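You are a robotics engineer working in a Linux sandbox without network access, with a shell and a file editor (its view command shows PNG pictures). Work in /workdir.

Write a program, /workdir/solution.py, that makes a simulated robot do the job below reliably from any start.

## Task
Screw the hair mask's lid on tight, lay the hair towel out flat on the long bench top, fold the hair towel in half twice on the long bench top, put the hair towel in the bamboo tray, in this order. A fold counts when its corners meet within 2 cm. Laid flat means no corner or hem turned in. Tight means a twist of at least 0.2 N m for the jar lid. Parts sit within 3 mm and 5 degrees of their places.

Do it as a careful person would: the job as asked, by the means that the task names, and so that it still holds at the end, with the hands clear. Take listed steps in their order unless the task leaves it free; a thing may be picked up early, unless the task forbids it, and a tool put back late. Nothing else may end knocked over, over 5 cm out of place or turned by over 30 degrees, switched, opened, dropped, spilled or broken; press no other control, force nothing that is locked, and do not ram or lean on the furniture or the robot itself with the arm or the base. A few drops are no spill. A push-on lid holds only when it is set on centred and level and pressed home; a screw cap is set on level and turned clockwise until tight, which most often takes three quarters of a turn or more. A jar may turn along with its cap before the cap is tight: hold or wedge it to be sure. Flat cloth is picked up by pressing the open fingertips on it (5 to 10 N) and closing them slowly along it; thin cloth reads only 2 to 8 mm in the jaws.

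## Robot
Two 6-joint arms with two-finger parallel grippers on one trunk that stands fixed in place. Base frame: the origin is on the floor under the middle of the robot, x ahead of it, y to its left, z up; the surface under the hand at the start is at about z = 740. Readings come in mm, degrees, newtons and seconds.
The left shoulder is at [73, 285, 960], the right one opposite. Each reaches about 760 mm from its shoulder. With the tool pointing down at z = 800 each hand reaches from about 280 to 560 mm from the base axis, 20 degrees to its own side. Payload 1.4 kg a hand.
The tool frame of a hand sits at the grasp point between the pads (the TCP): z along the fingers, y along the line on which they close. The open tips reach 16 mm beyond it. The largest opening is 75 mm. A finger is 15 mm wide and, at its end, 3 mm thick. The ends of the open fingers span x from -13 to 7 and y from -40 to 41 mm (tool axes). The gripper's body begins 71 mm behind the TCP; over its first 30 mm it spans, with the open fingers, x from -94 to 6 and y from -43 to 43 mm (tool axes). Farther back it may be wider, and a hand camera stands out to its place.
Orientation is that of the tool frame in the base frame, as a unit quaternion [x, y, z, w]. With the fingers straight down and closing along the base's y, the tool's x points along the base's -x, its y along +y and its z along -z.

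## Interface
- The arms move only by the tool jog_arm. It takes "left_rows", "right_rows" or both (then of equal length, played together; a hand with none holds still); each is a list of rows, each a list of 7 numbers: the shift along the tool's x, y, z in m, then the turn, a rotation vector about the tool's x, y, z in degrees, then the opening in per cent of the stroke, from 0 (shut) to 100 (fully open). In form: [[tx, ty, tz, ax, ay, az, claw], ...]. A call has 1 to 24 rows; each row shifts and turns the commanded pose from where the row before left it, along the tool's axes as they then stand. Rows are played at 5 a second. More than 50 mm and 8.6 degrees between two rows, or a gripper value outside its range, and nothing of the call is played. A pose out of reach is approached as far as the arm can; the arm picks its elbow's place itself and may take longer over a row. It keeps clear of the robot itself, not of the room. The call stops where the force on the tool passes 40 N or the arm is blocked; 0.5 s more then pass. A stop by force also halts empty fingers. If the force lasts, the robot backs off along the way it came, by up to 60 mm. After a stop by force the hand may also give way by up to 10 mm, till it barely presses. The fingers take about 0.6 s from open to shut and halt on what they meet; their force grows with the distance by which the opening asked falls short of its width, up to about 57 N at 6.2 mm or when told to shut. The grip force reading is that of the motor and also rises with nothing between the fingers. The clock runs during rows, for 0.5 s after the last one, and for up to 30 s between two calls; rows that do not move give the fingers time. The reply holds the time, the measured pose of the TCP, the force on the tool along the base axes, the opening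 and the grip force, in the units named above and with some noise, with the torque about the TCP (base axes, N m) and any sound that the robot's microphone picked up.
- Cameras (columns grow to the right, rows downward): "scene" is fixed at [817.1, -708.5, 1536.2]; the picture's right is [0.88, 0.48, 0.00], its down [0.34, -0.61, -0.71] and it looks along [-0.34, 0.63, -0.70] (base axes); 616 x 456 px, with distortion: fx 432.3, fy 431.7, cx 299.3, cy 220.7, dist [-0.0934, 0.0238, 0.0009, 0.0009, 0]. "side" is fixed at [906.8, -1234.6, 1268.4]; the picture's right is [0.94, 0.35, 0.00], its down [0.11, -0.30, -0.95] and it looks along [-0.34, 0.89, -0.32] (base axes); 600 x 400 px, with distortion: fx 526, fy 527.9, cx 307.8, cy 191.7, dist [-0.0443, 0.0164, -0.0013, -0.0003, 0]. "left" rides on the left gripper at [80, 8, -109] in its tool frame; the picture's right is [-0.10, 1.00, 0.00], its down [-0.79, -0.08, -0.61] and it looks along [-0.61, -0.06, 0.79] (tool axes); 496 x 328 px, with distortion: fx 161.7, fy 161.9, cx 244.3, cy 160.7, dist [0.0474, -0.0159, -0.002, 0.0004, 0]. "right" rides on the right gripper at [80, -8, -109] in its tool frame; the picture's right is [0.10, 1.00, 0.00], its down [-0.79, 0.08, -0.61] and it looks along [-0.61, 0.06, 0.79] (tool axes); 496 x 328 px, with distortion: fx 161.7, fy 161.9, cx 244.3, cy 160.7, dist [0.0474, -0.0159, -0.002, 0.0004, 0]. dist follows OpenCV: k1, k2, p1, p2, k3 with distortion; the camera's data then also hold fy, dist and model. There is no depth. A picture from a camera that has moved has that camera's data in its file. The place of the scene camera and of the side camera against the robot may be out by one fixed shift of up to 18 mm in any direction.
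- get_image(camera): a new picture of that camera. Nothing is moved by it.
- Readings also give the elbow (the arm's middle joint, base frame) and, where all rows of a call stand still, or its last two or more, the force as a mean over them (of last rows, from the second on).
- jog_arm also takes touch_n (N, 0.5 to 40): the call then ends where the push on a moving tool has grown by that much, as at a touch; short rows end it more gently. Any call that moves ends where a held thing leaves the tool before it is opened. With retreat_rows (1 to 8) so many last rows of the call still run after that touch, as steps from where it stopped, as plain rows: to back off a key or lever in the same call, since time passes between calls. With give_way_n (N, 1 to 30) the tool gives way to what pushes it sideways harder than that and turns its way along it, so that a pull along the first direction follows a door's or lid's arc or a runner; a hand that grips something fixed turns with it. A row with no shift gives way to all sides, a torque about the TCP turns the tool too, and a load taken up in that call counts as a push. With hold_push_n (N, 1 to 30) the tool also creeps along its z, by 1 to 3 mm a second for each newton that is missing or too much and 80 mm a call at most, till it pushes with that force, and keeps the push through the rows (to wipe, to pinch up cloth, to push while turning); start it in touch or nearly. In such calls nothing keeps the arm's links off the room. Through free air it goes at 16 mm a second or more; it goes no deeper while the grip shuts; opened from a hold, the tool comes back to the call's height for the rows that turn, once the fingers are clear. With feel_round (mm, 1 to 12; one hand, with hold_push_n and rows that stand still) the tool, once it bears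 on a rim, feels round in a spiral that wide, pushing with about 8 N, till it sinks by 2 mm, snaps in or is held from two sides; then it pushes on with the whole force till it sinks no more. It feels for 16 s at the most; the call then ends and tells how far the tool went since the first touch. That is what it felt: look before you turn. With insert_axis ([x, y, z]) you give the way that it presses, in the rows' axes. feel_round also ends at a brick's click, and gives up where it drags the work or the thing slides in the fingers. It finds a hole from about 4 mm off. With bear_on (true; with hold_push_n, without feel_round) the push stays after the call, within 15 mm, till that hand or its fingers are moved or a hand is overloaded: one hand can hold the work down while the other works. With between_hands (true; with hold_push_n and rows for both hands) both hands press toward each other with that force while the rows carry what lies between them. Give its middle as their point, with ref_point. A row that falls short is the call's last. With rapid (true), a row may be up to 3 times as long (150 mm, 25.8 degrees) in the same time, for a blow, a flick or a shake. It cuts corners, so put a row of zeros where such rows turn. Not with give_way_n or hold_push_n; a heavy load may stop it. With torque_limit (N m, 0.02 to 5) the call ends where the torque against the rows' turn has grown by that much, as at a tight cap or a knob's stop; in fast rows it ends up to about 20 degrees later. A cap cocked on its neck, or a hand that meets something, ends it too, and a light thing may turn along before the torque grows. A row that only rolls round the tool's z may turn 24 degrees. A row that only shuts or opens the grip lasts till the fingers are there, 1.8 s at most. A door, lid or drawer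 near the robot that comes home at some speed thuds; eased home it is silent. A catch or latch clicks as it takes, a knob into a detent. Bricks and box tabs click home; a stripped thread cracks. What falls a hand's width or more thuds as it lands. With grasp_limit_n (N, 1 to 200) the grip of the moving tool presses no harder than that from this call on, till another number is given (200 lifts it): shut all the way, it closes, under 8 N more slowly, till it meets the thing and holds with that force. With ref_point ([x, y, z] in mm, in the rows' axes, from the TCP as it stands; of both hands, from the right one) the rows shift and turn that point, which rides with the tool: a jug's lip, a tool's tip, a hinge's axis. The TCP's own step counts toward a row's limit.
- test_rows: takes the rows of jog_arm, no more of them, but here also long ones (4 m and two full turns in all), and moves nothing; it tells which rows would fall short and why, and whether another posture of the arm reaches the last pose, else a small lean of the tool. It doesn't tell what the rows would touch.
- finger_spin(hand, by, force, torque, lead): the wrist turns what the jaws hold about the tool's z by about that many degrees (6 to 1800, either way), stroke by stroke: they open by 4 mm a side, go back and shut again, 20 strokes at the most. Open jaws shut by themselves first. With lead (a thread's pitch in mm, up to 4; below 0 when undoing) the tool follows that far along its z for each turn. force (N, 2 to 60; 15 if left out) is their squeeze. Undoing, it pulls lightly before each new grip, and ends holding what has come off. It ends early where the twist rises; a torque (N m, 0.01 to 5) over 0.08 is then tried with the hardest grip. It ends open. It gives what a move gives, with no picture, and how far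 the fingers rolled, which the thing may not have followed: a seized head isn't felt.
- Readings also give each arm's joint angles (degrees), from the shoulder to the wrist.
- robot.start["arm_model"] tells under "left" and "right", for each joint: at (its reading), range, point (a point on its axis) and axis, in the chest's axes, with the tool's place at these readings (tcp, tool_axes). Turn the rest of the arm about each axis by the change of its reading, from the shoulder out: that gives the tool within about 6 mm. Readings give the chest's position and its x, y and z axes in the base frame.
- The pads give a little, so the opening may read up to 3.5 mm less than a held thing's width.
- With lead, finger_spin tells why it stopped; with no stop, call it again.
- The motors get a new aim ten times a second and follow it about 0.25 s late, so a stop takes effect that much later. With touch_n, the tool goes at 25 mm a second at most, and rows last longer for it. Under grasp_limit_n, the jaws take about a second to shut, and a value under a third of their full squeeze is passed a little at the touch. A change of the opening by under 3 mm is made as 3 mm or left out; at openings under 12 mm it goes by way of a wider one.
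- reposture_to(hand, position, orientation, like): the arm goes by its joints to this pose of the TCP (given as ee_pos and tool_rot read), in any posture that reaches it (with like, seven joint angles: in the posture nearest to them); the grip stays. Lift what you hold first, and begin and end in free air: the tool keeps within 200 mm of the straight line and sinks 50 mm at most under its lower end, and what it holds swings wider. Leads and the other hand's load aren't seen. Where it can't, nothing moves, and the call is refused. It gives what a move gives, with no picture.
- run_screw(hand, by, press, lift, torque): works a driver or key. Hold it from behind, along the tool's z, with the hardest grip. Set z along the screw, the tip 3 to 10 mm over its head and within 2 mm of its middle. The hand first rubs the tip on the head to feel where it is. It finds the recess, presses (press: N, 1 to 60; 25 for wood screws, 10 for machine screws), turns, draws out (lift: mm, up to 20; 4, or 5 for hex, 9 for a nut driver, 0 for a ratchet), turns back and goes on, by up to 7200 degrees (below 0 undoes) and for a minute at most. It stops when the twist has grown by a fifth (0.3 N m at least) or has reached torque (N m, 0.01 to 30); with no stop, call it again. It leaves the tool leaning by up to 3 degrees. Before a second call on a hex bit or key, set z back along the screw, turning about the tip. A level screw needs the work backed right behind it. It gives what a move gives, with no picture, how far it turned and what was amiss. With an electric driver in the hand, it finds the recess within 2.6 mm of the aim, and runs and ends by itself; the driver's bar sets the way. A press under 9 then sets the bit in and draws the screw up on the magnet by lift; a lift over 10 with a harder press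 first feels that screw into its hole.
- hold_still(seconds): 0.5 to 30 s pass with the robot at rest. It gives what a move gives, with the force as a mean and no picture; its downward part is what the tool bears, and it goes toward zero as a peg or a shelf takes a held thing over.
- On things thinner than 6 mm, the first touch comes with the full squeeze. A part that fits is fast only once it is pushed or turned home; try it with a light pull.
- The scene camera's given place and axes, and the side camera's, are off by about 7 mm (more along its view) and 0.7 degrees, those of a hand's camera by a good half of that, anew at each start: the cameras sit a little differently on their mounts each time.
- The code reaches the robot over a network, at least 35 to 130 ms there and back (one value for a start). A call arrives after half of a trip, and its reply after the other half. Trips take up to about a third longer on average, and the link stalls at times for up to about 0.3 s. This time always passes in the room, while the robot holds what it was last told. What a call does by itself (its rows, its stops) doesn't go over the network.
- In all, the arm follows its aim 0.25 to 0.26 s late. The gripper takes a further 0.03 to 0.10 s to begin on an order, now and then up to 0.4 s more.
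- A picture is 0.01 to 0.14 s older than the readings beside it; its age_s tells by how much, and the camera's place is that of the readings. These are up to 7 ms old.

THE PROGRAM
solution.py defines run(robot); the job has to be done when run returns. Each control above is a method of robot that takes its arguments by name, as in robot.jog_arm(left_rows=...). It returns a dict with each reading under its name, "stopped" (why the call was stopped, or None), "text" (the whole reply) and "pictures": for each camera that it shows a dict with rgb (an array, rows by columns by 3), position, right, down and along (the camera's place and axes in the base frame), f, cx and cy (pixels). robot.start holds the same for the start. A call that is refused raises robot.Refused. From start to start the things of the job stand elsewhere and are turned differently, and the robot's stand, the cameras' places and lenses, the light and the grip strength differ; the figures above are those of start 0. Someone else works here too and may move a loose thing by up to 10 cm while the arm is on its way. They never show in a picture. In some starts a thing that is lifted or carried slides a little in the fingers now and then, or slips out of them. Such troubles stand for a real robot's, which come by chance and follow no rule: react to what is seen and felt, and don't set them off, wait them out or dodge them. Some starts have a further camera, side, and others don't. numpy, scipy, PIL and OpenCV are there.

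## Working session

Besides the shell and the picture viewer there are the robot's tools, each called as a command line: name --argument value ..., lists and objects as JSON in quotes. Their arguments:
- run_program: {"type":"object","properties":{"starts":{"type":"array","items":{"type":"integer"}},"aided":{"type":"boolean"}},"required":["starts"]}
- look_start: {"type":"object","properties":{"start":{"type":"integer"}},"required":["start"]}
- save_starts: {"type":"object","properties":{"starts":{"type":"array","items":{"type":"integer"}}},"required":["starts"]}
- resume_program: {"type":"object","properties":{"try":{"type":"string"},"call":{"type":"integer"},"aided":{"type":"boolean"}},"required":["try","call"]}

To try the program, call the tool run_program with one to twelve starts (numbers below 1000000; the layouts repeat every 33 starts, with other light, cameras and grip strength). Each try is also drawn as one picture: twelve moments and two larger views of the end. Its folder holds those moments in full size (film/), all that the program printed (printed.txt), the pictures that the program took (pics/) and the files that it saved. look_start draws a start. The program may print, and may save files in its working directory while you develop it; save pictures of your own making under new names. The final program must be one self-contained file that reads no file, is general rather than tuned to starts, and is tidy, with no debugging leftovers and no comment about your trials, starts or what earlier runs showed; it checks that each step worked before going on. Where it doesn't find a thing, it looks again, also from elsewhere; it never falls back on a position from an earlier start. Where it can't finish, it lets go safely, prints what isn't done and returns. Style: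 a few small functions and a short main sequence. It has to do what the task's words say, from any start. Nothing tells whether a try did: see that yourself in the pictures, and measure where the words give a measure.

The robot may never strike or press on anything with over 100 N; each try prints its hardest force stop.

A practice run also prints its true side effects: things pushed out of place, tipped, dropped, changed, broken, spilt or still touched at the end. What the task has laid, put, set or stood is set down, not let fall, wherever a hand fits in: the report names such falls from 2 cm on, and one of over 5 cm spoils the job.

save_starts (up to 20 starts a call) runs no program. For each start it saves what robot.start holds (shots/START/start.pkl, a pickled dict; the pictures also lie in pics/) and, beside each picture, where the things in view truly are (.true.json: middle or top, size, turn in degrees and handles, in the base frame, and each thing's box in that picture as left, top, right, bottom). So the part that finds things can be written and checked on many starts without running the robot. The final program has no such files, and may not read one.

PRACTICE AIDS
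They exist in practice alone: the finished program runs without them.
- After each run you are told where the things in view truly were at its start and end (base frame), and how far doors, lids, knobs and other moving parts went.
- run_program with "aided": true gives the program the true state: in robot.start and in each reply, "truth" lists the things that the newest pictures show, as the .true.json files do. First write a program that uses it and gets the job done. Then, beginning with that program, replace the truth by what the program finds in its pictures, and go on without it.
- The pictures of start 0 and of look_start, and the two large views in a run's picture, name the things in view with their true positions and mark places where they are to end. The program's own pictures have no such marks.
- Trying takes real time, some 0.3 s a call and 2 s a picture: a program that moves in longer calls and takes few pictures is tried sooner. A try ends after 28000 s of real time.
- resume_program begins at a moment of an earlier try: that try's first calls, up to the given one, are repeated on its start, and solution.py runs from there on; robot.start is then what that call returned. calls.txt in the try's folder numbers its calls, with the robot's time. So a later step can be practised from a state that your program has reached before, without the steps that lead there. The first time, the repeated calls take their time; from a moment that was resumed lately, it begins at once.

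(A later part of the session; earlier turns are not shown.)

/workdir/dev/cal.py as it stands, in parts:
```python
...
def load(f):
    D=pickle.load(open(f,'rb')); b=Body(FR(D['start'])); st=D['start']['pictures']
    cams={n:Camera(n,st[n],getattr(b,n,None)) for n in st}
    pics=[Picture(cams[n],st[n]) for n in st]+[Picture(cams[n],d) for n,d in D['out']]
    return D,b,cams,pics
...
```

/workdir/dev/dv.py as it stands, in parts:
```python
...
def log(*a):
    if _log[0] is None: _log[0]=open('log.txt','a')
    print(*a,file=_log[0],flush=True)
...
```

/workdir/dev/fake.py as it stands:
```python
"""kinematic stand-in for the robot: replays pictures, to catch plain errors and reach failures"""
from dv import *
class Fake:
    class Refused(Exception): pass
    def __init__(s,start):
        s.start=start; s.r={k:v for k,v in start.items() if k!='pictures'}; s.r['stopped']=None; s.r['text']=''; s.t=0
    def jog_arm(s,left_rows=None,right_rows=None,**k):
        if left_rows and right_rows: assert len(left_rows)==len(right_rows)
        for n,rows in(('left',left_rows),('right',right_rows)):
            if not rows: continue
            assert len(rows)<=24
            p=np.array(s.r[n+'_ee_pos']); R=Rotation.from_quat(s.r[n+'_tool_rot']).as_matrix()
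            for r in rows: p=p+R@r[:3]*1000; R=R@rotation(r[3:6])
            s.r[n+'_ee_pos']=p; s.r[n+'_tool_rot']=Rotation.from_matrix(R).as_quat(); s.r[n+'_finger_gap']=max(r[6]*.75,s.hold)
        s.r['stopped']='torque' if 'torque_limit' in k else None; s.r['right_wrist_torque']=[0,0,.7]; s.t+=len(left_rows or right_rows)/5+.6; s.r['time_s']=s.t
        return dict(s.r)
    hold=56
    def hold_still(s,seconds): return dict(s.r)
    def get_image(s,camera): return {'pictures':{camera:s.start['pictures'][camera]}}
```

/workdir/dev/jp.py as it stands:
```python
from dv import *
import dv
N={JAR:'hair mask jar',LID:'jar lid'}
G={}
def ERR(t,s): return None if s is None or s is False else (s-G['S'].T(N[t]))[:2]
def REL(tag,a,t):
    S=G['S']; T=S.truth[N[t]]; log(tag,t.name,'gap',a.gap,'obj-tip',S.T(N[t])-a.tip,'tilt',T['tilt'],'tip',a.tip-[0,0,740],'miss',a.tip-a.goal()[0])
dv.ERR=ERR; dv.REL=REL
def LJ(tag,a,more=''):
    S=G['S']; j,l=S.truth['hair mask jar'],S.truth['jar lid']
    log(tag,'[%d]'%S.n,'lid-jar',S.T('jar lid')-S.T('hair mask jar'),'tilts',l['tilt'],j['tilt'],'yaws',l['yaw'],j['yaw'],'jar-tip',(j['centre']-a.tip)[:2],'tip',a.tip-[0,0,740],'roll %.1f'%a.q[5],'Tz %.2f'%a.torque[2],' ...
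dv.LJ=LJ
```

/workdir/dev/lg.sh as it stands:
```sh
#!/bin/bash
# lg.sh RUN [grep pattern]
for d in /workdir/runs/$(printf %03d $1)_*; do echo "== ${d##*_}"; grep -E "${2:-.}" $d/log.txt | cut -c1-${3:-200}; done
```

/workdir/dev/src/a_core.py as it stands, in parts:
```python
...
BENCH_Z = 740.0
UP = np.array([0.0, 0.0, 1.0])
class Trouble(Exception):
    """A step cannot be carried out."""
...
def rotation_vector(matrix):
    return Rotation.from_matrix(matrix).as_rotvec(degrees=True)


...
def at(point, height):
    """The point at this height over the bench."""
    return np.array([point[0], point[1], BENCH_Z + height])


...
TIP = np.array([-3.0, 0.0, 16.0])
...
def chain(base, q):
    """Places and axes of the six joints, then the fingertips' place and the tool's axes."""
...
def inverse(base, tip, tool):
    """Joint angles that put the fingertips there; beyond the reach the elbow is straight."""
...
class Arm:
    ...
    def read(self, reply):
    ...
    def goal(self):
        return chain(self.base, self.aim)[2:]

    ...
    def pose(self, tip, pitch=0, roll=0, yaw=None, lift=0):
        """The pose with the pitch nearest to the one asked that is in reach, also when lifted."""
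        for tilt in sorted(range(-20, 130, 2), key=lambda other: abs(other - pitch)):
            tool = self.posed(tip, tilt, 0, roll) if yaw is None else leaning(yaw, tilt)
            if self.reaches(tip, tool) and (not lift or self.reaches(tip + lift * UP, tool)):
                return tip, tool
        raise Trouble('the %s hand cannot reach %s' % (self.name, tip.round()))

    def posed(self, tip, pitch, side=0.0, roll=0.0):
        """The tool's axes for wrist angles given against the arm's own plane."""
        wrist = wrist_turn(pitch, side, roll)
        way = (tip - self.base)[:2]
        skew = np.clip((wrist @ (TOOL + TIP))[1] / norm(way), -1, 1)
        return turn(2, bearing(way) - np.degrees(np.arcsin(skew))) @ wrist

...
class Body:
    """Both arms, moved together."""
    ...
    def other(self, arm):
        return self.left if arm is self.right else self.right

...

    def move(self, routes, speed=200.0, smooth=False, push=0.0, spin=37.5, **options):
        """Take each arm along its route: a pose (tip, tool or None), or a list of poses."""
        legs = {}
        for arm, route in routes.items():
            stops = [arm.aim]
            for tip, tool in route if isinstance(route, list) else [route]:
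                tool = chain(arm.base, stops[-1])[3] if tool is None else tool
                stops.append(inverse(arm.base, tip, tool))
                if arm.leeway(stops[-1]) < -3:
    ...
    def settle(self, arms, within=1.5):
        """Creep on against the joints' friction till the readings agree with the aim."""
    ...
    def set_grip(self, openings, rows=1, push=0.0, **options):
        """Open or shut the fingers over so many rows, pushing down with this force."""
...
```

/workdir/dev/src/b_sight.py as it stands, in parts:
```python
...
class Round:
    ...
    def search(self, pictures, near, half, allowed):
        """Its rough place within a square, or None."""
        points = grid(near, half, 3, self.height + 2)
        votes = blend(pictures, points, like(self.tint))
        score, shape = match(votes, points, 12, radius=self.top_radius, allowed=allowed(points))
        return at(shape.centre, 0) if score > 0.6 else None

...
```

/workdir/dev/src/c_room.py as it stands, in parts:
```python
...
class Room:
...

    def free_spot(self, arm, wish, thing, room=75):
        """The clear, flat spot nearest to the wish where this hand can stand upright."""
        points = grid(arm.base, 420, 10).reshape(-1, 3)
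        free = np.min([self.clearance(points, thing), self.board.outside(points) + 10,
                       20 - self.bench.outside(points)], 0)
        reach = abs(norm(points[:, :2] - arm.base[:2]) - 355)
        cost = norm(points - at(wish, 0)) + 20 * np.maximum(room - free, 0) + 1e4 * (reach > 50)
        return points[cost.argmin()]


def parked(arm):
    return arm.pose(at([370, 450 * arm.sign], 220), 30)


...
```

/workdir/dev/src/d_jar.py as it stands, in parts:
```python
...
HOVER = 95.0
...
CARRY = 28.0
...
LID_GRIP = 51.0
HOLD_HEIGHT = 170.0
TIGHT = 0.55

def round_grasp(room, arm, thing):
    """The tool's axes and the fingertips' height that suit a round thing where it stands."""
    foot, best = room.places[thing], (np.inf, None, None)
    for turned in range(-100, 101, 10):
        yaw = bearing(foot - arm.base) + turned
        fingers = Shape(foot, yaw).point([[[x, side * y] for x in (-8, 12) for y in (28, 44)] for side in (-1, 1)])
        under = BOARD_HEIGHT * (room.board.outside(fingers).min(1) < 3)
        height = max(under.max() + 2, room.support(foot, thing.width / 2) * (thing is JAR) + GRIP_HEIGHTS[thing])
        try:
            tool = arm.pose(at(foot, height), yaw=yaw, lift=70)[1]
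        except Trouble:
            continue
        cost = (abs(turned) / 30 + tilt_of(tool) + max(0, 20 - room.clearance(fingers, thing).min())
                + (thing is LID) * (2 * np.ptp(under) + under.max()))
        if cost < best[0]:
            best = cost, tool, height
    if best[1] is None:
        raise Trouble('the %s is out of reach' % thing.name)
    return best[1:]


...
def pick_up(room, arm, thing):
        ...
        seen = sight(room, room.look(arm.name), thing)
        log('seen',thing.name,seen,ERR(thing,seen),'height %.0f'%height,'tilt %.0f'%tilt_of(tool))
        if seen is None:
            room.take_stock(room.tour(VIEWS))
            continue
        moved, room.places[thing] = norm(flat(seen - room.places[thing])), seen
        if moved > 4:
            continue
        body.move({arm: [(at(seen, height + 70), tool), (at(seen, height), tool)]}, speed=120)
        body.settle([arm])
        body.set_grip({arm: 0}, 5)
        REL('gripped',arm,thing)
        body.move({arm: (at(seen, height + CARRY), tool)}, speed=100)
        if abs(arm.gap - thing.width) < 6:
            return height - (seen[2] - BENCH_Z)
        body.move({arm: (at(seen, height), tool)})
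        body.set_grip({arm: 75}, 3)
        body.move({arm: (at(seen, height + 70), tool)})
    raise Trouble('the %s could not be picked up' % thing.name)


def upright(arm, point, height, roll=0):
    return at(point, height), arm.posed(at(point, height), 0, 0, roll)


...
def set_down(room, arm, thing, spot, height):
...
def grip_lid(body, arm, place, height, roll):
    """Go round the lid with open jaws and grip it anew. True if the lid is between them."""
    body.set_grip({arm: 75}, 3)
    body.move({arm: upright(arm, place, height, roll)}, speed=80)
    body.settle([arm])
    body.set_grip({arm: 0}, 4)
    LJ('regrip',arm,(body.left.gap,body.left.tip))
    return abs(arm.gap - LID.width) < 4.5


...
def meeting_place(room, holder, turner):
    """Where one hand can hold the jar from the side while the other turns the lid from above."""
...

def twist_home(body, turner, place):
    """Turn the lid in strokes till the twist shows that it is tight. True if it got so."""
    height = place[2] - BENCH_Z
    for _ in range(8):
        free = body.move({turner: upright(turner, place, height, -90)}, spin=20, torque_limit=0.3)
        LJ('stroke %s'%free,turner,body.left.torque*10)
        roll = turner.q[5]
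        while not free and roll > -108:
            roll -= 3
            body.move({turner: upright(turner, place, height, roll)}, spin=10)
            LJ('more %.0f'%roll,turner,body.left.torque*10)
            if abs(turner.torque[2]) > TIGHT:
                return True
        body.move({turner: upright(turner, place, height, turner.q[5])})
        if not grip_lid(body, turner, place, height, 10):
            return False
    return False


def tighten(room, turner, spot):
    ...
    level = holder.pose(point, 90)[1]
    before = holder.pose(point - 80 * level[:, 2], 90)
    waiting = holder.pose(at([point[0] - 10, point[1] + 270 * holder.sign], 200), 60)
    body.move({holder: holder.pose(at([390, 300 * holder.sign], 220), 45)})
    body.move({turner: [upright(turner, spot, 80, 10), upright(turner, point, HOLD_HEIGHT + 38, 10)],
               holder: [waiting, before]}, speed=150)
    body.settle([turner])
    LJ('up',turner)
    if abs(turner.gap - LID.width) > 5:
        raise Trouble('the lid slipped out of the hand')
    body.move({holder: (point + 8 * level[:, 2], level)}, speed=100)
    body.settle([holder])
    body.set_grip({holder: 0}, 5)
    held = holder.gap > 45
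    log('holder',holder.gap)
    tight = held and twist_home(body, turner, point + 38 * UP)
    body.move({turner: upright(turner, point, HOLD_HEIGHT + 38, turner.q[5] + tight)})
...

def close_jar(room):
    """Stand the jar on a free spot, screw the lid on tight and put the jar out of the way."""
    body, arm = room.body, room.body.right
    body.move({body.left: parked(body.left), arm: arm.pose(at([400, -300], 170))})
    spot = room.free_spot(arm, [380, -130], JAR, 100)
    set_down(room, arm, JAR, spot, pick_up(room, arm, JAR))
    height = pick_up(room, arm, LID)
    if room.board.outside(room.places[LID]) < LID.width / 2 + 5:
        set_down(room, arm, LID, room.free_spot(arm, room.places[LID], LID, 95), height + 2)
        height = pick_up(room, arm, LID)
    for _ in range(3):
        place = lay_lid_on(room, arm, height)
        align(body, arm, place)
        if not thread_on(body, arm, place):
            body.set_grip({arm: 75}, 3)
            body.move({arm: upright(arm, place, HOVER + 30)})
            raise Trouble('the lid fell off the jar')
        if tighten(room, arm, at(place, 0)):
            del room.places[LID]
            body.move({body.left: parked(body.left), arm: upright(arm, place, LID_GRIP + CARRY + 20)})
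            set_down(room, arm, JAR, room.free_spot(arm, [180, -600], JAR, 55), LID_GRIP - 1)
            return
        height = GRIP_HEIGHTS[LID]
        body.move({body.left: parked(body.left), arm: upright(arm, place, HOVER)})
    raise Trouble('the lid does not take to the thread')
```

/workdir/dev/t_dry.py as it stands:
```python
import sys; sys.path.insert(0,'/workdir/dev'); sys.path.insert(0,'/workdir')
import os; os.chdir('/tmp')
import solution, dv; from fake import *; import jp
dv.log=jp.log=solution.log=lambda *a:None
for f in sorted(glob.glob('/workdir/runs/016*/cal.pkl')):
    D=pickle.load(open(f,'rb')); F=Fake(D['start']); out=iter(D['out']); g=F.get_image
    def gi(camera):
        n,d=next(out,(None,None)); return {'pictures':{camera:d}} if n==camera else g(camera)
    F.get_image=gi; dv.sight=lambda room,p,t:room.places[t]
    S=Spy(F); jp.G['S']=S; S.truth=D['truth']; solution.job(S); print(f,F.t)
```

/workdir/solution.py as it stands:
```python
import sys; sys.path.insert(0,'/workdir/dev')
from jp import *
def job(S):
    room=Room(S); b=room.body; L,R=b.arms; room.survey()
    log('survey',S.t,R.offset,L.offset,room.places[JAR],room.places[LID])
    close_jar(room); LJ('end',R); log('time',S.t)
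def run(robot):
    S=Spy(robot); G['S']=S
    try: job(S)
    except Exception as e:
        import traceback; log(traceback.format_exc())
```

```bash
cd /workdir; tail -n 9 runs/020_start22/log.txt | cut -c1-230; echo; grep -E "seen|gripped|STOP" runs/020_start28/log.txt | cut -c1-150 | head -12;  grep -E "seen|gripped|STOP" runs/019_start28/log.txt | cut -c1-150 | head; grep -B3 -m1 "robot's body" runs/020_start10/log.txt | cut -c1-200; grep -rn "test_rows" runs/0*/solution.py dev/*.py | head -3
```

```text
more -33 [116] lid-jar [-1.  0. 25.] tilts 2 2 yaws -14.0 109.0 jar-tip [ 6.2 -4.4] tip [ 367.8 -149.6  207.2] roll -30.8 Tz 0.40 gap 56.3 [-1.6  1.1 -2.7]
more -36 [117] lid-jar [ 0.  1. 24.] tilts 2 2 yaws -17.0 108.0 jar-tip [ 5.  -4.4] tip [ 367.  -150.6  206.8] roll -33.4 Tz 0.46 gap 56.3 [-2.2  2.  -4.1]
more -39 [118] lid-jar [ 0.  1. 24.] tilts 2 2 yaws -20.0 108.0 jar-tip [ 4.9 -4.4] tip [ 367.1 -150.6  207. ] roll -36.4 Tz 0.47 gap 56.3 [-1.5  1.2 -3.7]
more -42 [119] lid-jar [ 0.  1. 24.] tilts 3 3 yaws -22.0 106.0 jar-tip [ 4.7 -4.6] tip [ 366.3 -151.4  207.1] roll -38.4 Tz 0.60 gap 56.3 [-1.8  1.1 -4.3]
regrip [123] lid-jar [ 0.  0. 24.] tilts 1 1 yaws -21.0 107.0 jar-tip [ 2.5 -3.7] tip [ 370.5 -150.3  207.1] roll 0.4 Tz -0.02 gap 0.0 (53.7, array([ 369.1, -158.4,  899.9]))
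   NOTE 124 heard thud
set jar gap 74.6 obj-tip [155.6 444.  -17.6] tilt 0 tip [ 218.4 -598.    45.6] miss [-1.6  2.  -3.4]
end [132] lid-jar [ 0.  0. 24.] tilts 0 0 yaws -21.0 107.0 jar-tip [154.2 445.3] tip [ 219.8 -599.3   94.6] roll 0.1 Tz -0.06 gap 74.6 
time 200.4

seen jar [ 368.3 -345.5  740. ] [ 3.3 -0.5] height 16 tilt 0
seen jar [ 368.8 -345.3  740. ] [ 3.8 -0.3] height 16 tilt 0
gripped jar gap 54.8 obj-tip [-2.6  1.2 16.7] tilt 9 tip [ 368.6 -346.2   15.3] miss [-0.2 -0.9 -0.7]
seen lid [ 205.1 -200.8  740. ] [-1.9  3.2] height 2 tilt 0
seen lid [ 204.8 -200.   740. ] [-2.2  4. ] height 2 tilt 0
   STOP 53 stopped in row 2 (right hand): the force on the tool passed its limit at 40 N (the readings are from after the
gripped lid gap 44.4 obj-tip [ 9.2  3.4 -8. ] tilt 0 tip [ 196.8 -206.4   15. ] miss [0. 0. 0.]
seen lid [ 199.6 -192.9  740. ] [-2.4  5.1] height 2 tilt 0
seen lid [ 199.2 -193.6  740. ] [-2.8  4.4] height 2 tilt 0
   STOP 74 stopped in row 1 (right hand): the force on the tool passed its limit at 40 N (the readings are from after the
gripped lid gap 0.0 obj-tip [11.6 -0.5 -8.2] tilt 0 tip [ 190.4 -196.5   15.2] miss [0. 0. 0.]
seen lid [ 193.9 -187.7  740. ] [-3.1  4.3] height 2 tilt 0
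seen jar [ 368.6 -344.9  740. ] [3.6 0.1] height 16 tilt 0
gripped jar gap 55.1 obj-tip [-1.   1.1 18.5] tilt 9 tip [ 366.  -345.1   13.5] miss [-2.6 -0.2 -2.5]
seen lid [ 204.7 -200.   740. ] [-2.3  4. ] height 2 tilt 0
seen lid [ 204.6 -199.7  740. ] [-2.4  4.3] height 2 tilt 0
gripped lid gap 0.0 obj-tip [ 5.6 -0.5 -6.4] tilt 0 tip [ 200.4 -202.5   13.4] miss [-4.1 -2.8 10.9]
seen lid [ 214.  -211.6  740. ] [-1.   2.4] height 2 tilt 0
seen lid [ 213.2 -211.3  740. ] [-1.8  2.7] height 2 tilt 0
gripped lid gap 56.6 obj-tip [ 0.9 -2.5  4.4] tilt 0 tip [ 214.1 -211.5    2.6] miss [ 0.9 -0.2  0.1]
clamp [90] lid-jar [ 0.  0. 29.] tilts 0 0 yaws 67.0 -30.0 jar-tip [  3.6 -10.2] tip [281.4  36.2  31.4] roll -0.3 Tz 0.02 gap 74.9 
regrip [94] lid-jar [ 0.  0. 29.] tilts 0 0 yaws 67.0 -30.0 jar-tip [  3.6 -11.5] tip [281.4  37.5  52.2] roll 0.2 Tz -0.05 gap 56.6 (74.9, array([369. , 450.5, 958.9]))
grip [94] lid-jar [ 0.  0. 29.] tilts 0 0 yaws 67.0 -30.0 jar-tip [  3.6 -11.5] tip [281.4  37.5  52.2] roll 0.2 Tz -0.05 gap 56.6 
   TEXT 98 right hand out of reach, approached as far as the arm can: row 1 (row 1: the arm would meet the robot's body; short by 5.0 mm and 7.0 degrees)
runs/003_start0/solution.py:34:    r=robot.test_rows(right_rows=[[-0.3,0,0,0,0,0,100]]); print(r)
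```

```bash
cd /workdir; cp solution.py dev/job_jar.py; cat > solution.py <<'E'
import sys; sys.path.insert(0,'/workdir/dev')
from dv import *
def run(robot):
    b=Body(robot); R=b.right
    b.move({b.left:parked(b.left),R:R.pose(at([400,-200],200))})
    out=[]
    def test(poses):
        p,T=R.read_pose; rows=[]
        for tip,tool in poses:
            q=tip-tool@TIP; rows.append([*map(float,T.T@(q-p)/1000),*map(float,rotation_vector(T.T@tool)),100.]); p,T=q,tool
        return robot.test_rows(right_rows=rows)
    first=True
    for y in (-150,0,-300,-450):
      for h in (3,50,100,150,200):
        for roll,pitch in ((0,0),(50,0),(-50,0),(95,0),(-95,0),(0,30)):
            xs=np.arange(370,130,-10)
            poses=[(at([x,y],h),R.posed(at([x,y],h),pitch,0,roll)) for x in xs]
            r=test(poses)
            if first: log(r); first=False
            m=re.search(r'row (\d+)[^;]*?: ([^;]*)',r['text'])
            log(y,h,roll,pitch,m and (xs[int(m.group(1))-1],m.group(2)[:40]))
            out.append((y,h,roll,pitch,r['text']))
    pickle.dump(out,open('body.pkl','wb'))
E
```

```text
(no output)
```

run_program --starts '[0]' --aided true

```text
start 0: the program ran to its end; ended at 15 s after 121 calls; force stops 0; side effects: none; picture: runs/021_start0/film.png
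truly, at the start (base frame, mm): hair mask jar middle [503.0, -192.0, 768.0], turned -104.0 degrees; jar lid middle [346.0, -233.0, 755.0], turned 155.0 degrees; hair towel middle [625.0, -387.0, 758.0], its own corners [[570.0, -276.0, 743.0], [698.0, -297.0, 743.0], [675.0, -343.0, 749.0], [553.0, -541.0, 743.0]], 33% lying open; long bench top top [635.0, 135.0, 740.0], turned -90.0 degrees; towel basket top [437.0, 317.0, 745.0], turned -86.0 degrees; jar board middle [333.0, -288.0, 744.0], turned -88.0 degrees; bamboo tray middle [437.0, 317.0, 755.0], turned -86.0 degrees
truly, at the end (base frame, mm): hair mask jar middle [503.0, -192.0, 768.0], turned -104.0 degrees; jar lid middle [346.0, -233.0, 755.0], turned 155.0 degrees; hair towel middle [625.0, -387.0, 758.0], its own corners [[570.0, -276.0, 743.0], [698.0, -297.0, 743.0], [675.0, -343.0, 749.0], [553.0, -541.0, 743.0]], 33% lying open; long bench top top [635.0, 135.0, 740.0], turned -90.0 degrees; towel basket top [437.0, 317.0, 745.0], turned -86.0 degrees; jar board middle [333.0, -288.0, 744.0], turned -88.0 degrees; bamboo tray middle [437.0, 317.0, 755.0], turned -86.0 degrees
```

```bash
cd /workdir; head -c 1200 runs/021_start0/log.txt; echo; python3 - <<'E'
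import pickle
o=pickle.load(open('/workdir/runs/021_start0/body.pkl','rb'))
print(o[7])
E
```

```text
{'stopped': None, 'text': "right hand would fall short: row 17, 18, 19, 20, 21, 22, 23, 24 (row 17: the arm would meet the robot's body; short by 5.0 mm and 1.0 degrees; no clear posture reaches the last pose from here)", 'right hand would fall short': "row 17, 18, 19, 20, 21, 22, 23, 24 (row 17: the arm would meet the robot's body; short by 5.0 mm and 1.0 degrees; no clear posture reaches the last pose from here)", 'truth': [{'name': 'hair mask jar', 'centre': [503.0, -192.0, 768.0], 'size': [56.0, 56.0, 56.0], 'yaw': -104.0, 'tilt': 0, 'foot_top_z': [740.0, 796.0]}, {'name': 'jar lid', 'centre': [346.0, -233.0, 755.0], 'size': [58.0, 58.0, 14.0], 'yaw': 155.0, 'tilt': 0, 'foot_top_z': [748.0, 762.0]}, {'name': 'hair towel', 'centre': [625.0, -387.0, 758.0], 'corners': [[553.0, -541.0, 743.0], [747.0, -415.0, 743.0], [700.0, -271.0, 751.0], [544.0, -285.0, 749.0]], 'top_z': 792.0, 'own_corners': [[570.0, -276.0, 743.0], [698.0, -297.0, 743.0], [675.0, -343.0, 749.0], [553.0, -541.0, 743.0]], 'lies_open': 0.33}, {'name': 'long bench top', 'top': [635.0, 135.0, 740.0], 'size': [1390.0, 800.0], 'yaw': -90.0}, {'name': 'towel basket', 'top': [437.0, 317.0, 745.0], 'size': [210.0, 320.
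(-150, 50, 50, 0, "right hand would fall short: row 15, 16, 17, 18, 19, 20, 21, 22, 23, 24 (row 15: the arm would meet the robot's body; short by 9.0 mm and 2.0 degrees; no clear posture reaches the last pose from here)")
```

```bash
cd /workdir; cat > /tmp/b.py <<'E'
import sys; sys.path.insert(0,'/workdir/dev')
from dv import *
o=pickle.load(open('/workdir/runs/021_start0/body.pkl','rb')); R=Arm('right')
xs=np.arange(370,130,-10); D=[]
for y,h,roll,pitch,t in o:
    m=re.search(r"row (\d+): the arm would meet the robot's body; short by ([\d.]+)",t)
    if m: D.append((y,h,roll,pitch,xs[int(m.group(1))-1]+float(m.group(2))))
for y in (-150,0,-300,-450):
    for h in (3,50,100,150,200):
        print(y,h,' '.join('%d/%d:%3.0f'%(d[2],d[3],d[4]) for d in D if d[:2]==(y,h)))
pickle.dump(D,open('/tmp/D.pkl','wb'))
E
python3 /tmp/b.py
```

```text
-150 3 0/0:215 50/0:239 -50/0:181 95/0:274 -95/0:223 0/30:298
-150 50 0/0:214 50/0:239 -50/0:181 95/0:271 -95/0:222 0/30:299
-150 100 0/0:202 50/0:210 -50/0:178 95/0:199 -95/0:206 0/30:211
-150 150 0/30:235
-150 200 0/30:195
0 3 0/0:225 50/0:257 -50/0:188 95/0:274 -95/0:210 0/30:249
0 50 0/0:225 50/0:256 -50/0:188 95/0:271 -95/0:210 0/30:249
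0 100 0/0:207 50/0:211 -50/0:183 95/0:192 -95/0:199 0/30:215
0 150 
0 200 
-300 3 0/0:207 50/0:222 -50/0:220 95/0:249 -95/0:249 0/30:324
-300 50 0/0:223 50/0:221 -50/0:220 95/0:248 -95/0:246 0/30:324
-300 100 0/0:228 50/0:205 -50/0:205 95/0:209 -95/0:209 0/30:272
-300 150 0/0:210 50/0:186 -50/0:184 95/0:201 -95/0:200 0/30:289
-300 200 0/0:157 50/0:170 -50/0:171 95/0:181 -95/0:181 0/30:261
-450 3 0/0:161 50/0:180 -50/0:221 95/0:222 -95/0:244 0/30:308
-450 50 50/0:180 -50/0:220 95/0:221 -95/0:240 0/30:304
-450 100 50/0:176 -50/0:201 95/0:201 -95/0:196 0/30:208
-450 150 0/30:231
-450 200 0/30:191
```

```bash
cd /workdir; python3 - <<'E'
p='dev/src/a_core.py'; s=open(p).read()
s=s.replace('''    def move(self, routes''','''    def allows(self, arm, tip, tool):
        """Whether the arm keeps clear of the robot itself in this pose."""
        tip, tool = chain(arm.base, inverse(arm.base, tip, tool) - arm.offset)[2:]
        place, axes = arm.sent
        row = [*axes.T @ (tip - tool @ TIP - place) / 1000, *rotation_vector(axes.T @ tool), 100]
        return 'would meet' not in self.robot.test_rows(**{arm.name + '_rows': [list(map(float, row))]})['text']

    def move(self, routes''')
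open(p,'w').write(s)

p='dev/src/c_room.py'; s=open(p).read()
s=s.replace("+ 1e4 * (reach > 50)","+ 1e4 * ((reach > 50) | (points[:, 0] < least_x))").replace("def free_spot(self, arm, wish, thing, room=75):","def free_spot(self, arm, wish, thing, room=75, least_x=230):")
open(p,'w').write(s)

p='dev/src/d_jar.py'; s=open(p).read()
s=s.replace("foot, best = room.places[thing], (np.inf, None, None)","foot, choices = room.places[thing], []")
s=s.replace('''        if cost < best[0]:
            best = cost, tool, height
    if best[1] is None:
        raise Trouble('the %s is out of reach' % thing.name)
    return best[1:]
''','''        choices.append((cost, tool, height))
    for _, tool, height in sorted(choices, key=lambda choice: choice[0]):
        if foot[0] > 340 or all(room.body.allows(arm, at(foot - [6, 0, 0], up), tool) for up in (height, 50, HOVER)):
            return tool, height
    raise Trouble('the %s is out of reach' % thing.name)
''')
s=s.replace('''        body.move({arm: [(at(seen, height + 70), tool), (at(seen, height), tool)]}, speed=120)
        body.settle([arm])
        body.set_grip({arm: 0}, 5)
        REL('gripped',arm,thing)
        body.move({arm: (at(seen, height + CARRY), tool)}, speed=100)
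        if abs(arm.gap - thing.width) < 6:
            return height - (seen[2] - BENCH_Z)
        body.move({arm: (at(seen, height), tool)})
''','''        if body.move({arm: [(at(seen, height + 70), tool), (at(seen, height), tool)]}, speed=120):
            body.settle([arm])
            body.set_grip({arm: 0}, 5)
            REL('gripped',arm,thing)
            body.move({arm: (at(seen, height + CARRY), tool)}, speed=100)
            if holds(arm, thing):
                return height - (seen[2] - BENCH_Z)
            body.move({arm: (at(seen, height), tool)})
''')
s=s.replace('''def round_grasp''','''def holds(arm, thing):
    return -3 < arm.gap - thing.width < 2


def round_grasp''')
s=s.replace("    return abs(arm.gap - LID.width) < 4.5","    return holds(arm, LID)")
s=s.replace("    if abs(turner.gap - LID.width) > 5:","    if not holds(turner, LID):")
a=s.index("def twist_home"); b=s.index("def close_jar")
s=s[:a]+'''def twist_home(body, turner, holder):
    """Turn the lid in strokes till the twist shows that it is tight. True if it got so."""
    place, apart = turner.goal()[0], turner.tip - holder.tip - 1.5 * UP
    for _ in range(8):
        height = place[2] - BENCH_Z
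        free = body.move({turner: upright(turner, place, height, -90)}, spin=20, torque_limit=0.3)
        LJ('stroke %s'%free,turner,body.left.torque*10)
        roll, tight = turner.q[5], False
        while not (free or tight) and roll > -108:
            roll -= 3
            body.move({turner: upright(turner, place, height, roll)}, spin=10)
            LJ('more %.0f'%roll,turner,body.left.torque*10)
            tight = abs(turner.torque[2]) > TIGHT
        body.move({turner: upright(turner, place, height, turner.q[5] + 2 * tight)})
        if tight:
            return True
        body.set_grip({turner: 75}, 3)
        body.settle([holder])
        place = holder.tip + apart
        if not any(grip_lid(body, turner, place, place[2] - BENCH_Z - lower, 10) for lower in (0, 5, 10)):
            raise Trouble('the lid cannot be gripped again')
    return False


def tighten(room, turner, spot):
    """Lift the jar by its lid, hold it with the other hand and turn the lid tight.

    Returns False if the lid came up alone; it is still in the hand then.
    """
    body, holder = room.body, room.body.other(turner)
    point = meeting_place(room, holder, turner)
    level = holder.pose(point, 90)[1]
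    before = holder.pose(point - 80 * level[:, 2], 90)
    waiting = holder.pose(at([point[0] - 10, point[1] + 270 * holder.sign], 200), 60)
    body.move({holder: holder.pose(at([390, 300 * holder.sign], 220), 45)})
    body.move({turner: [upright(turner, spot, 80, 10), upright(turner, point, HOLD_HEIGHT + 36, 10)],
               holder: [waiting, before]}, speed=150)
    body.settle([turner])
    LJ('up',turner)
    if not holds(turner, LID):
        raise Trouble('the lid slipped out of the hand')
    body.move({holder: (point + 8 * level[:, 2], level)}, speed=100)
    body.settle([holder])
    body.set_grip({holder: 0}, 5)
    held = holder.gap > 45
    log('holder',holder.gap,holder.tip-holder.goal()[0])
    tight = held and twist_home(body, turner, holder)
    body.set_grip({holder: 75}, 3)
    body.move({holder: [before, waiting]})
    body.move({holder: parked(holder), turner: upright(turner, spot, HOVER)})
    if held and not tight:
        set_down(room, turner, JAR, spot, LID_GRIP - 2)
        raise Trouble('the lid does not get tight')
    return tight


'''+s[b:]
s=s.replace("            body.move({body.left: parked(body.left), arm: upright(arm, place, LID_GRIP + CARRY + 20)})\n","")
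s=s.replace("        body.move({body.left: parked(body.left), arm: upright(arm, place, HOVER)})\n","")
s=s.replace("JAR, 55), LID_GRIP - 1)","JAR, 55), LID_GRIP - 2)")
s=s.replace("room.free_spot(arm, [380, -130], JAR, 100)","room.free_spot(arm, [380, -130], JAR, 100, 300)")
open(p,'w').write(s)
E
cat >> dev/fake.py <<'E'
    def test_rows(s,**k): return {'text':''}
E
cp dev/job_jar.py solution.py; export OMP_NUM_THREADS=1 OPENBLAS_NUM_THREADS=1; sed -i 's/^for f in sorted(glob.glob(\(.*\))):/for f in sorted(glob.glob(\1))[:2]:/' dev/t_dry.py;  python3 dev/t_dry.py 2>&1 | tail -5
```

```text
/workdir/runs/016_start10/cal.pkl 184.2000000000001
/workdir/runs/016_start14/cal.pkl 206.2000000000001
```

run_program --starts '[10,22,28,24]' --aided true

```text
start 10: the program ran to its end; ended at 203 s after 130 calls; force stops 0; side effects: none; picture: runs/022_start10/film.png
truly, at the start (base frame, mm): hair mask jar middle [414.0, 65.0, 776.0], turned -121.0 degrees; jar lid middle [377.0, -88.0, 747.0], turned 45.0 degrees; hair towel middle [666.0, 90.0, 762.0], its own corners [[552.0, 134.0, 743.0], [663.0, 196.0, 743.0], [671.0, 181.0, 752.0], [705.0, -10.0, 743.0]], 27% lying open; long bench top top [353.0, 474.0, 740.0], turned -45.0 degrees; towel basket top [97.0, 501.0, 745.0], turned -38.0 degrees; jar board middle [431.0, -1.0, 744.0], turned -47.0 degrees; bamboo tray middle [97.0, 501.0, 755.0], turned -38.0 degrees
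truly, at the end (base frame, mm): hair mask jar middle [377.0, -67.0, 768.0], turned 59.0 degrees; jar lid middle [377.0, -67.0, 792.0], turned -22.0 degrees; hair towel middle [666.0, 90.0, 762.0], its own corners [[552.0, 134.0, 743.0], [663.0, 196.0, 743.0], [671.0, 181.0, 752.0], [705.0, -10.0, 743.0]], 27% lying open; long bench top top [353.0, 474.0, 740.0], turned -45.0 degrees; towel basket top [97.0, 501.0, 745.0], turned -38.0 degrees; jar board middle [431.0, -1.0, 744.0], turned -47.0 degrees; bamboo tray middle [97.0, 501.0, 755.0], turned -38.0 degrees

start 22: the program ran to its end; ended at 203 s after 150 calls; force stops 0; side effects: none; picture: runs/022_start22/film.png
truly, at the start (base frame, mm): hair mask jar middle [339.0, -205.0, 768.0], turned 48.0 degrees; jar lid middle [280.0, -573.0, 747.0], turned 13.0 degrees; hair towel middle [517.0, -473.0, 760.0], its own corners [[457.0, -374.0, 743.0], [579.0, -375.0, 743.0], [578.0, -400.0, 764.0], [404.0, -544.0, 764.0]], 29% lying open; long bench top top [585.0, -15.0, 740.0], turned -90.0 degrees; towel basket top [387.0, 171.0, 745.0], turned -96.0 degrees; jar board middle [303.0, -418.0, 744.0], turned -65.0 degrees; bamboo tray middle [387.0, 171.0, 755.0], turned -96.0 degrees
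truly, at the end (base frame, mm): hair mask jar middle [238.0, -578.0, 768.0], turned 74.0 degrees; jar lid middle [238.0, -578.0, 792.0], turned -66.0 degrees; hair towel middle [517.0, -473.0, 760.0], its own corners [[457.0, -374.0, 743.0], [579.0, -375.0, 743.0], [578.0, -400.0, 764.0], [404.0, -544.0, 764.0]], 29% lying open; long bench top top [585.0, -15.0, 740.0], turned -90.0 degrees; towel basket top [387.0, 171.0, 745.0], turned -96.0 degrees; jar board middle [303.0, -418.0, 744.0], turned -65.0 degrees; bamboo tray middle [387.0, 171.0, 755.0], turned -96.0 degrees

start 28: the program ran to its end; ended at 197 s after 138 calls; force stops 0; side effects: none; picture: runs/022_start28/film.png
truly, at the start (base frame, mm): hair mask jar middle [365.0, -345.0, 772.0], turned 159.0 degrees; jar lid middle [207.0, -204.0, 747.0], turned 166.0 degrees; hair towel middle [544.0, -362.0, 760.0], its own corners [[472.0, -268.0, 743.0], [599.0, -265.0, 743.0], [665.0, -326.0, 753.0], [523.0, -480.0, 743.0]], 29% lying open; long bench top top [585.0, 135.0, 740.0], turned -90.0 degrees; towel basket top [416.0, 309.0, 745.0], turned -101.0 degrees; jar board middle [315.0, -256.0, 744.0], turned -101.0 degrees; bamboo tray middle [416.0, 309.0, 755.0], turned -101.0 degrees
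truly, at the end (base frame, mm): hair mask jar middle [272.0, -527.0, 768.0], turned -136.0 degrees; jar lid middle [272.0, -527.0, 792.0], turned 23.0 degrees; hair towel middle [544.0, -362.0, 760.0], its own corners [[472.0, -268.0, 743.0], [599.0, -265.0, 743.0], [665.0, -326.0, 753.0], [523.0, -480.0, 743.0]], 29% lying open; long bench top top [585.0, 135.0, 740.0], turned -90.0 degrees; towel basket top [416.0, 309.0, 745.0], turned -101.0 degrees; bamboo tray middle [416.0, 309.0, 755.0], turned -101.0 degrees; jar board middle [315.0, -256.0, 744.0], turned -101.0 degrees

start 24: the program ran to its end; ended at 212 s after 151 calls; force stops 0; side effects: none; picture: runs/022_start24/film.png
truly, at the start (base frame, mm): hair mask jar middle [236.0, -236.0, 768.0], turned -26.0 degrees; jar lid middle [268.0, -406.0, 747.0], turned -178.0 degrees; hair towel middle [639.0, -396.0, 759.0], its own corners [[585.0, -290.0, 743.0], [708.0, -310.0, 743.0], [716.0, -327.0, 770.0], [608.0, -523.0, 743.0]], 30% lying open; long bench top top [635.0, 85.0, 740.0], turned -90.0 degrees; towel basket top [465.0, 260.0, 745.0], turned -90.0 degrees; jar board middle [351.0, -355.0, 744.0], turned -85.0 degrees; bamboo tray middle [465.0, 260.0, 755.0], turned -90.0 degrees
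truly, at the end (base frame, mm): hair mask jar middle [270.0, -574.0, 768.0], turned 5.0 degrees; jar lid middle [270.0, -574.0, 792.0], turned 83.0 degrees; hair towel middle [639.0, -396.0, 759.0], its own corners [[585.0, -290.0, 743.0], [708.0, -310.0, 743.0], [716.0, -327.0, 770.0], [608.0, -523.0, 743.0]], 30% lying open; long bench top top [635.0, 85.0, 740.0], turned -90.0 degrees; towel basket top [465.0, 260.0, 745.0], turned -90.0 degrees; jar board middle [351.0, -355.0, 744.0], turned -85.0 degrees; bamboo tray middle [465.0, 260.0, 755.0], turned -90.0 degrees
```

```bash
cd /workdir; dev/lg.sh 22 "STOP|TEXT|NOTE|Trouble|^end|^up|holder|regrip|^set" 170
```

```text
== start10
set jar gap 74.9 obj-tip [  5.3 -10.   14.2] tilt 0 tip [317.7  -9.   13.8] miss [-2.3  1.  -1.2]
regrip [80] lid-jar [ 0.  0. 29.] tilts 0 0 yaws 59.0 -40.0 jar-tip [ 4.4 -7.4] tip [317.6 -10.6  51. ] roll -0.3 Tz 0.02 gap 57.0 (74.9, array([369.7, 450.5, 959.4]))
regrip [91] lid-jar [ 0.  0. 27.] tilts 0 0 yaws -49.0 37.0 jar-tip [ 2.1 -9.5] tip [318.9 -10.5  51.7] roll 94.8 Tz -0.05 gap 56.6 (74.9, array([369.4, 450.5, 959.4]))
regrip [100] lid-jar [ 0.  0. 26.] tilts 0 0 yaws 104.0 34.0 jar-tip [ 4.1 -8.4] tip [317.9  -9.6  51.2] roll 9.6 Tz -0.04 gap 56.6 (74.9, array([369.3, 450.4, 959.3]))
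up [103] lid-jar [ 0.  0. 26.] tilts 0 0 yaws 86.0 16.0 jar-tip [ 2.4 -3.4] tip [400.6 -99.6 205.5] roll 9.7 Tz 0.01 gap 56.6 
holder 54.7 [-3.4 -3.4 -1.9]
regrip [116] lid-jar [-1.  0. 25.] tilts 1 1 yaws -18.0 18.0 jar-tip [ 5.  -4.2] tip [405.  -91.8 199.1] roll 10.0 Tz -0.05 gap 57.0 (54.7, array([ 404. , -106.4,  907.4]
   STOP 117 stopped in row 12 (right hand): the torque grew by the amount asked; the commanded pose is now the measured on
set jar gap 74.9 obj-tip [  5.7  -5.8 -19.2] tilt 0 tip [371.3 -61.2  47.2] miss [ 1.3 -1.2 -0.8]
end [130] lid-jar [ 0.  0. 24.] tilts 0 0 yaws -22.0 59.0 jar-tip [ 4.9 -5. ] tip [372.1 -62.   94. ] roll 0.6 Tz -0.01 gap 74.9 
== start22
   TEXT 26 every row is in reach
   TEXT 27 every row is in reach
   TEXT 28 every row is in reach
   TEXT 31 every row is in reach
   TEXT 32 every row is in reach
   TEXT 33 every row is in reach
set jar gap 74.8 obj-tip [ 8.2 -8.4 15.8] tilt 0 tip [ 379.8 -129.6   12.2] miss [-0.2  0.4 -2.8]
   TEXT 45 every row is in reach
   TEXT 46 every row is in reach
   TEXT 47 every row is in reach
   TEXT 50 every row is in reach
   TEXT 51 every row is in reach
   TEXT 52 every row is in reach
regrip [98] lid-jar [ 0.  0. 29.] tilts 0 0 yaws 97.0 56.0 jar-tip [ 6.2 -6.6] tip [ 383.8 -129.4   51.5] roll 0.2 Tz 0.02 gap 57.0 (75.0, array([368.2, 449.1, 959.9]))
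regrip [109] lid-jar [ 0.  0. 27.] tilts 0 0 yaws -10.0 130.0 jar-tip [ 5.  -8.6] tip [ 384.  -130.4   50.9] roll 95.3 Tz -0.03 gap 57.0 (75.0, array([368.1, 449.4, 959.9
regrip [116] lid-jar [ 0.  0. 26.] tilts 0 0 yaws 142.0 116.0 jar-tip [  2.9 -10.7] tip [ 384.1 -129.3   48.4] roll 10.2 Tz 0.01 gap 56.3 (75.0, array([368. , 449.4, 960.
up [119] lid-jar [ 0.  0. 26.] tilts 0 0 yaws 140.0 114.0 jar-tip [ 1.9 -6.6] tip [ 370.1 -149.4  206. ] roll 9.7 Tz 0.03 gap 56.3 
holder 54.3 [-1.  -1.3 -1.9]
regrip [134] lid-jar [-1.  1. 25.] tilts 2 2 yaws 32.0 115.0 jar-tip [ 5.2 -7.8] tip [ 371.8 -143.2  202.9] roll 10.1 Tz -0.08 gap 56.8 (54.3, array([ 374.8, -156.1,  908
   STOP 135 stopped in row 13 (right hand): the torque grew by the amount asked; the commanded pose is now the measured on
set jar gap 74.8 obj-tip [  8.   23.6 -22.5] tilt 0 tip [ 230.  -601.6   50.5] miss [ 0.  -1.6  2.5]
end [150] lid-jar [ 0.  0. 24.] tilts 0 0 yaws -66.0 74.0 jar-tip [ 7.5 22.4] tip [ 230.5 -600.4   94.9] roll 0.2 Tz -0.03 gap 74.8 
== start24
   TEXT 26 every row is in reach
   TEXT 27 every row is in reach
   TEXT 28 every row is in reach
   TEXT 31 every row is in reach
   TEXT 32 every row is in reach
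   TEXT 33 every row is in reach
set jar gap 75.0 obj-tip [ 3.4 -6.9 14.4] tilt 0 tip [ 376.6 -131.1   13.6] miss [-3.4 -1.1 -1.4]
   TEXT 48 every row is in reach
   TEXT 49 every row is in reach
   TEXT 50 every row is in reach
regrip [96] lid-jar [ 0.  0. 29.] tilts 0 0 yaws -123.0 -21.0 jar-tip [ 2.9 -5.8] tip [ 373.1 -134.2   52. ] roll -0.4 Tz 0.01 gap 56.3 (75.0, array([369. , 449.2, 955.2]
regrip [106] lid-jar [ 0.  0. 27.] tilts 0 0 yaws 131.0 66.0 jar-tip [-0.7 -5.9] tip [ 372.7 -134.1   51. ] roll 95.1 Tz -0.03 gap 56.6 (75.0, array([368.8, 449.1, 954.6]
regrip [116] lid-jar [ 0.  0. 26.] tilts 0 0 yaws -77.0 61.0 jar-tip [-0.3 -8.1] tip [ 374.3 -133.9   49.9] roll 9.6 Tz 0.05 gap 56.8 (75.0, array([368.5, 449.3, 954.5]))
up [119] lid-jar [ 0.  0. 25.] tilts 0 0 yaws -78.0 59.0 jar-tip [-0.8 -5. ] tip [ 369.8 -150.   206.1] roll 9.9 Tz -0.03 gap 56.8 
holder 54.6 [-2.1 -1.5 -1.6]
regrip [136] lid-jar [-1.  0. 25.] tilts 1 1 yaws 175.0 60.0 jar-tip [ 2.4 -3.9] tip [ 373.6 -145.1  201.7] roll 9.7 Tz 0.01 gap 56.8 (54.6, array([ 373.3, -156.3,  905.2
   STOP 137 stopped in row 9 (right hand): the torque grew by the amount asked; the commanded pose is now the measured one
set jar gap 74.8 obj-tip [ 10.9   7.3 -20.9] tilt 0 tip [ 259.1 -581.3   48.9] miss [-0.9 -1.3  0.9]
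end [151] lid-jar [ 0.  0. 24.] tilts 0 0 yaws 83.0 5.0 jar-tip [10.6  6.4] tip [ 259.4 -580.4   95. ] roll 0.4 Tz 0.03 gap 74.8 
== start28
set jar gap 75.1 obj-tip [-3.8 -6.2 14.2] tilt 0 tip [378.8 -89.8  13.8] miss [-1.2  0.2 -1.2]
   TEXT 36 every row is in reach
   TEXT 37 every row is in reach
   TEXT 38 every row is in reach
   TEXT 41 right hand would fall short: row 1 (row 1: the arm would meet the robot's body; short by 49.0 mm and 1.0 degrees; no clear posture reaches the last pose from h
   NOTE 41 right hand would fall short row 1 (row 1: the arm would meet the robot's body; short by 49.0 mm and 1.0 degrees; no clear posture reaches the last pose from he
   TEXT 42 every row is in reach
   TEXT 43 every row is in reach
   TEXT 44 every row is in reach
regrip [87] lid-jar [ 0.  0. 29.] tilts 0 0 yaws 175.0 -164.0 jar-tip [-0.4 -1.5] tip [377.4 -94.5  51.7] roll -0.0 Tz -0.03 gap 57.0 (75.1, array([367.7, 450.8, 956.2]))
regrip [98] lid-jar [ 0.  0. 27.] tilts 0 0 yaws 70.0 -79.0 jar-tip [ 1.2 -4.1] tip [374.8 -93.9  51.9] roll 94.5 Tz -0.01 gap 57.0 (75.1, array([367.4, 451. , 955.7]))
regrip [106] lid-jar [ 0.  0. 26.] tilts 0 0 yaws -137.0 -97.0 jar-tip [-2.7 -5.4] tip [375.7 -94.6  49.4] roll 10.3 Tz -0.05 gap 56.6 (75.1, array([367.3, 451. , 955.5])
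up [109] lid-jar [ 0.  0. 26.] tilts 0 0 yaws -145.0 -104.0 jar-tip [-4.6 -2.2] tip [ 369.6 -150.8  205.1] roll 9.8 Tz 0.03 gap 56.6 
holder 54.8 [-2.5 -1.3 -1.9]
regrip [124] lid-jar [-1. -1. 25.] tilts 1 1 yaws 108.0 -104.0 jar-tip [-4.3 -2. ] tip [ 373.3 -147.   202.8] roll 10.2 Tz 0.02 gap 56.6 (54.8, array([ 375. , -156. ,  90
   STOP 125 stopped in row 13 (right hand): the torque grew by the amount asked; the commanded pose is now the measured on
set jar gap 74.7 obj-tip [  2.1   3.5 -19.5] tilt 0 tip [ 269.9 -530.5   47.5] miss [-0.1 -0.5 -0.5]
end [138] lid-jar [ 0.  0. 24.] tilts 0 0 yaws 23.0 -136.0 jar-tip [0.1 4.9] tip [ 271.9 -531.9   95.3] roll 0.3 Tz -0.05 gap 74.7 
```

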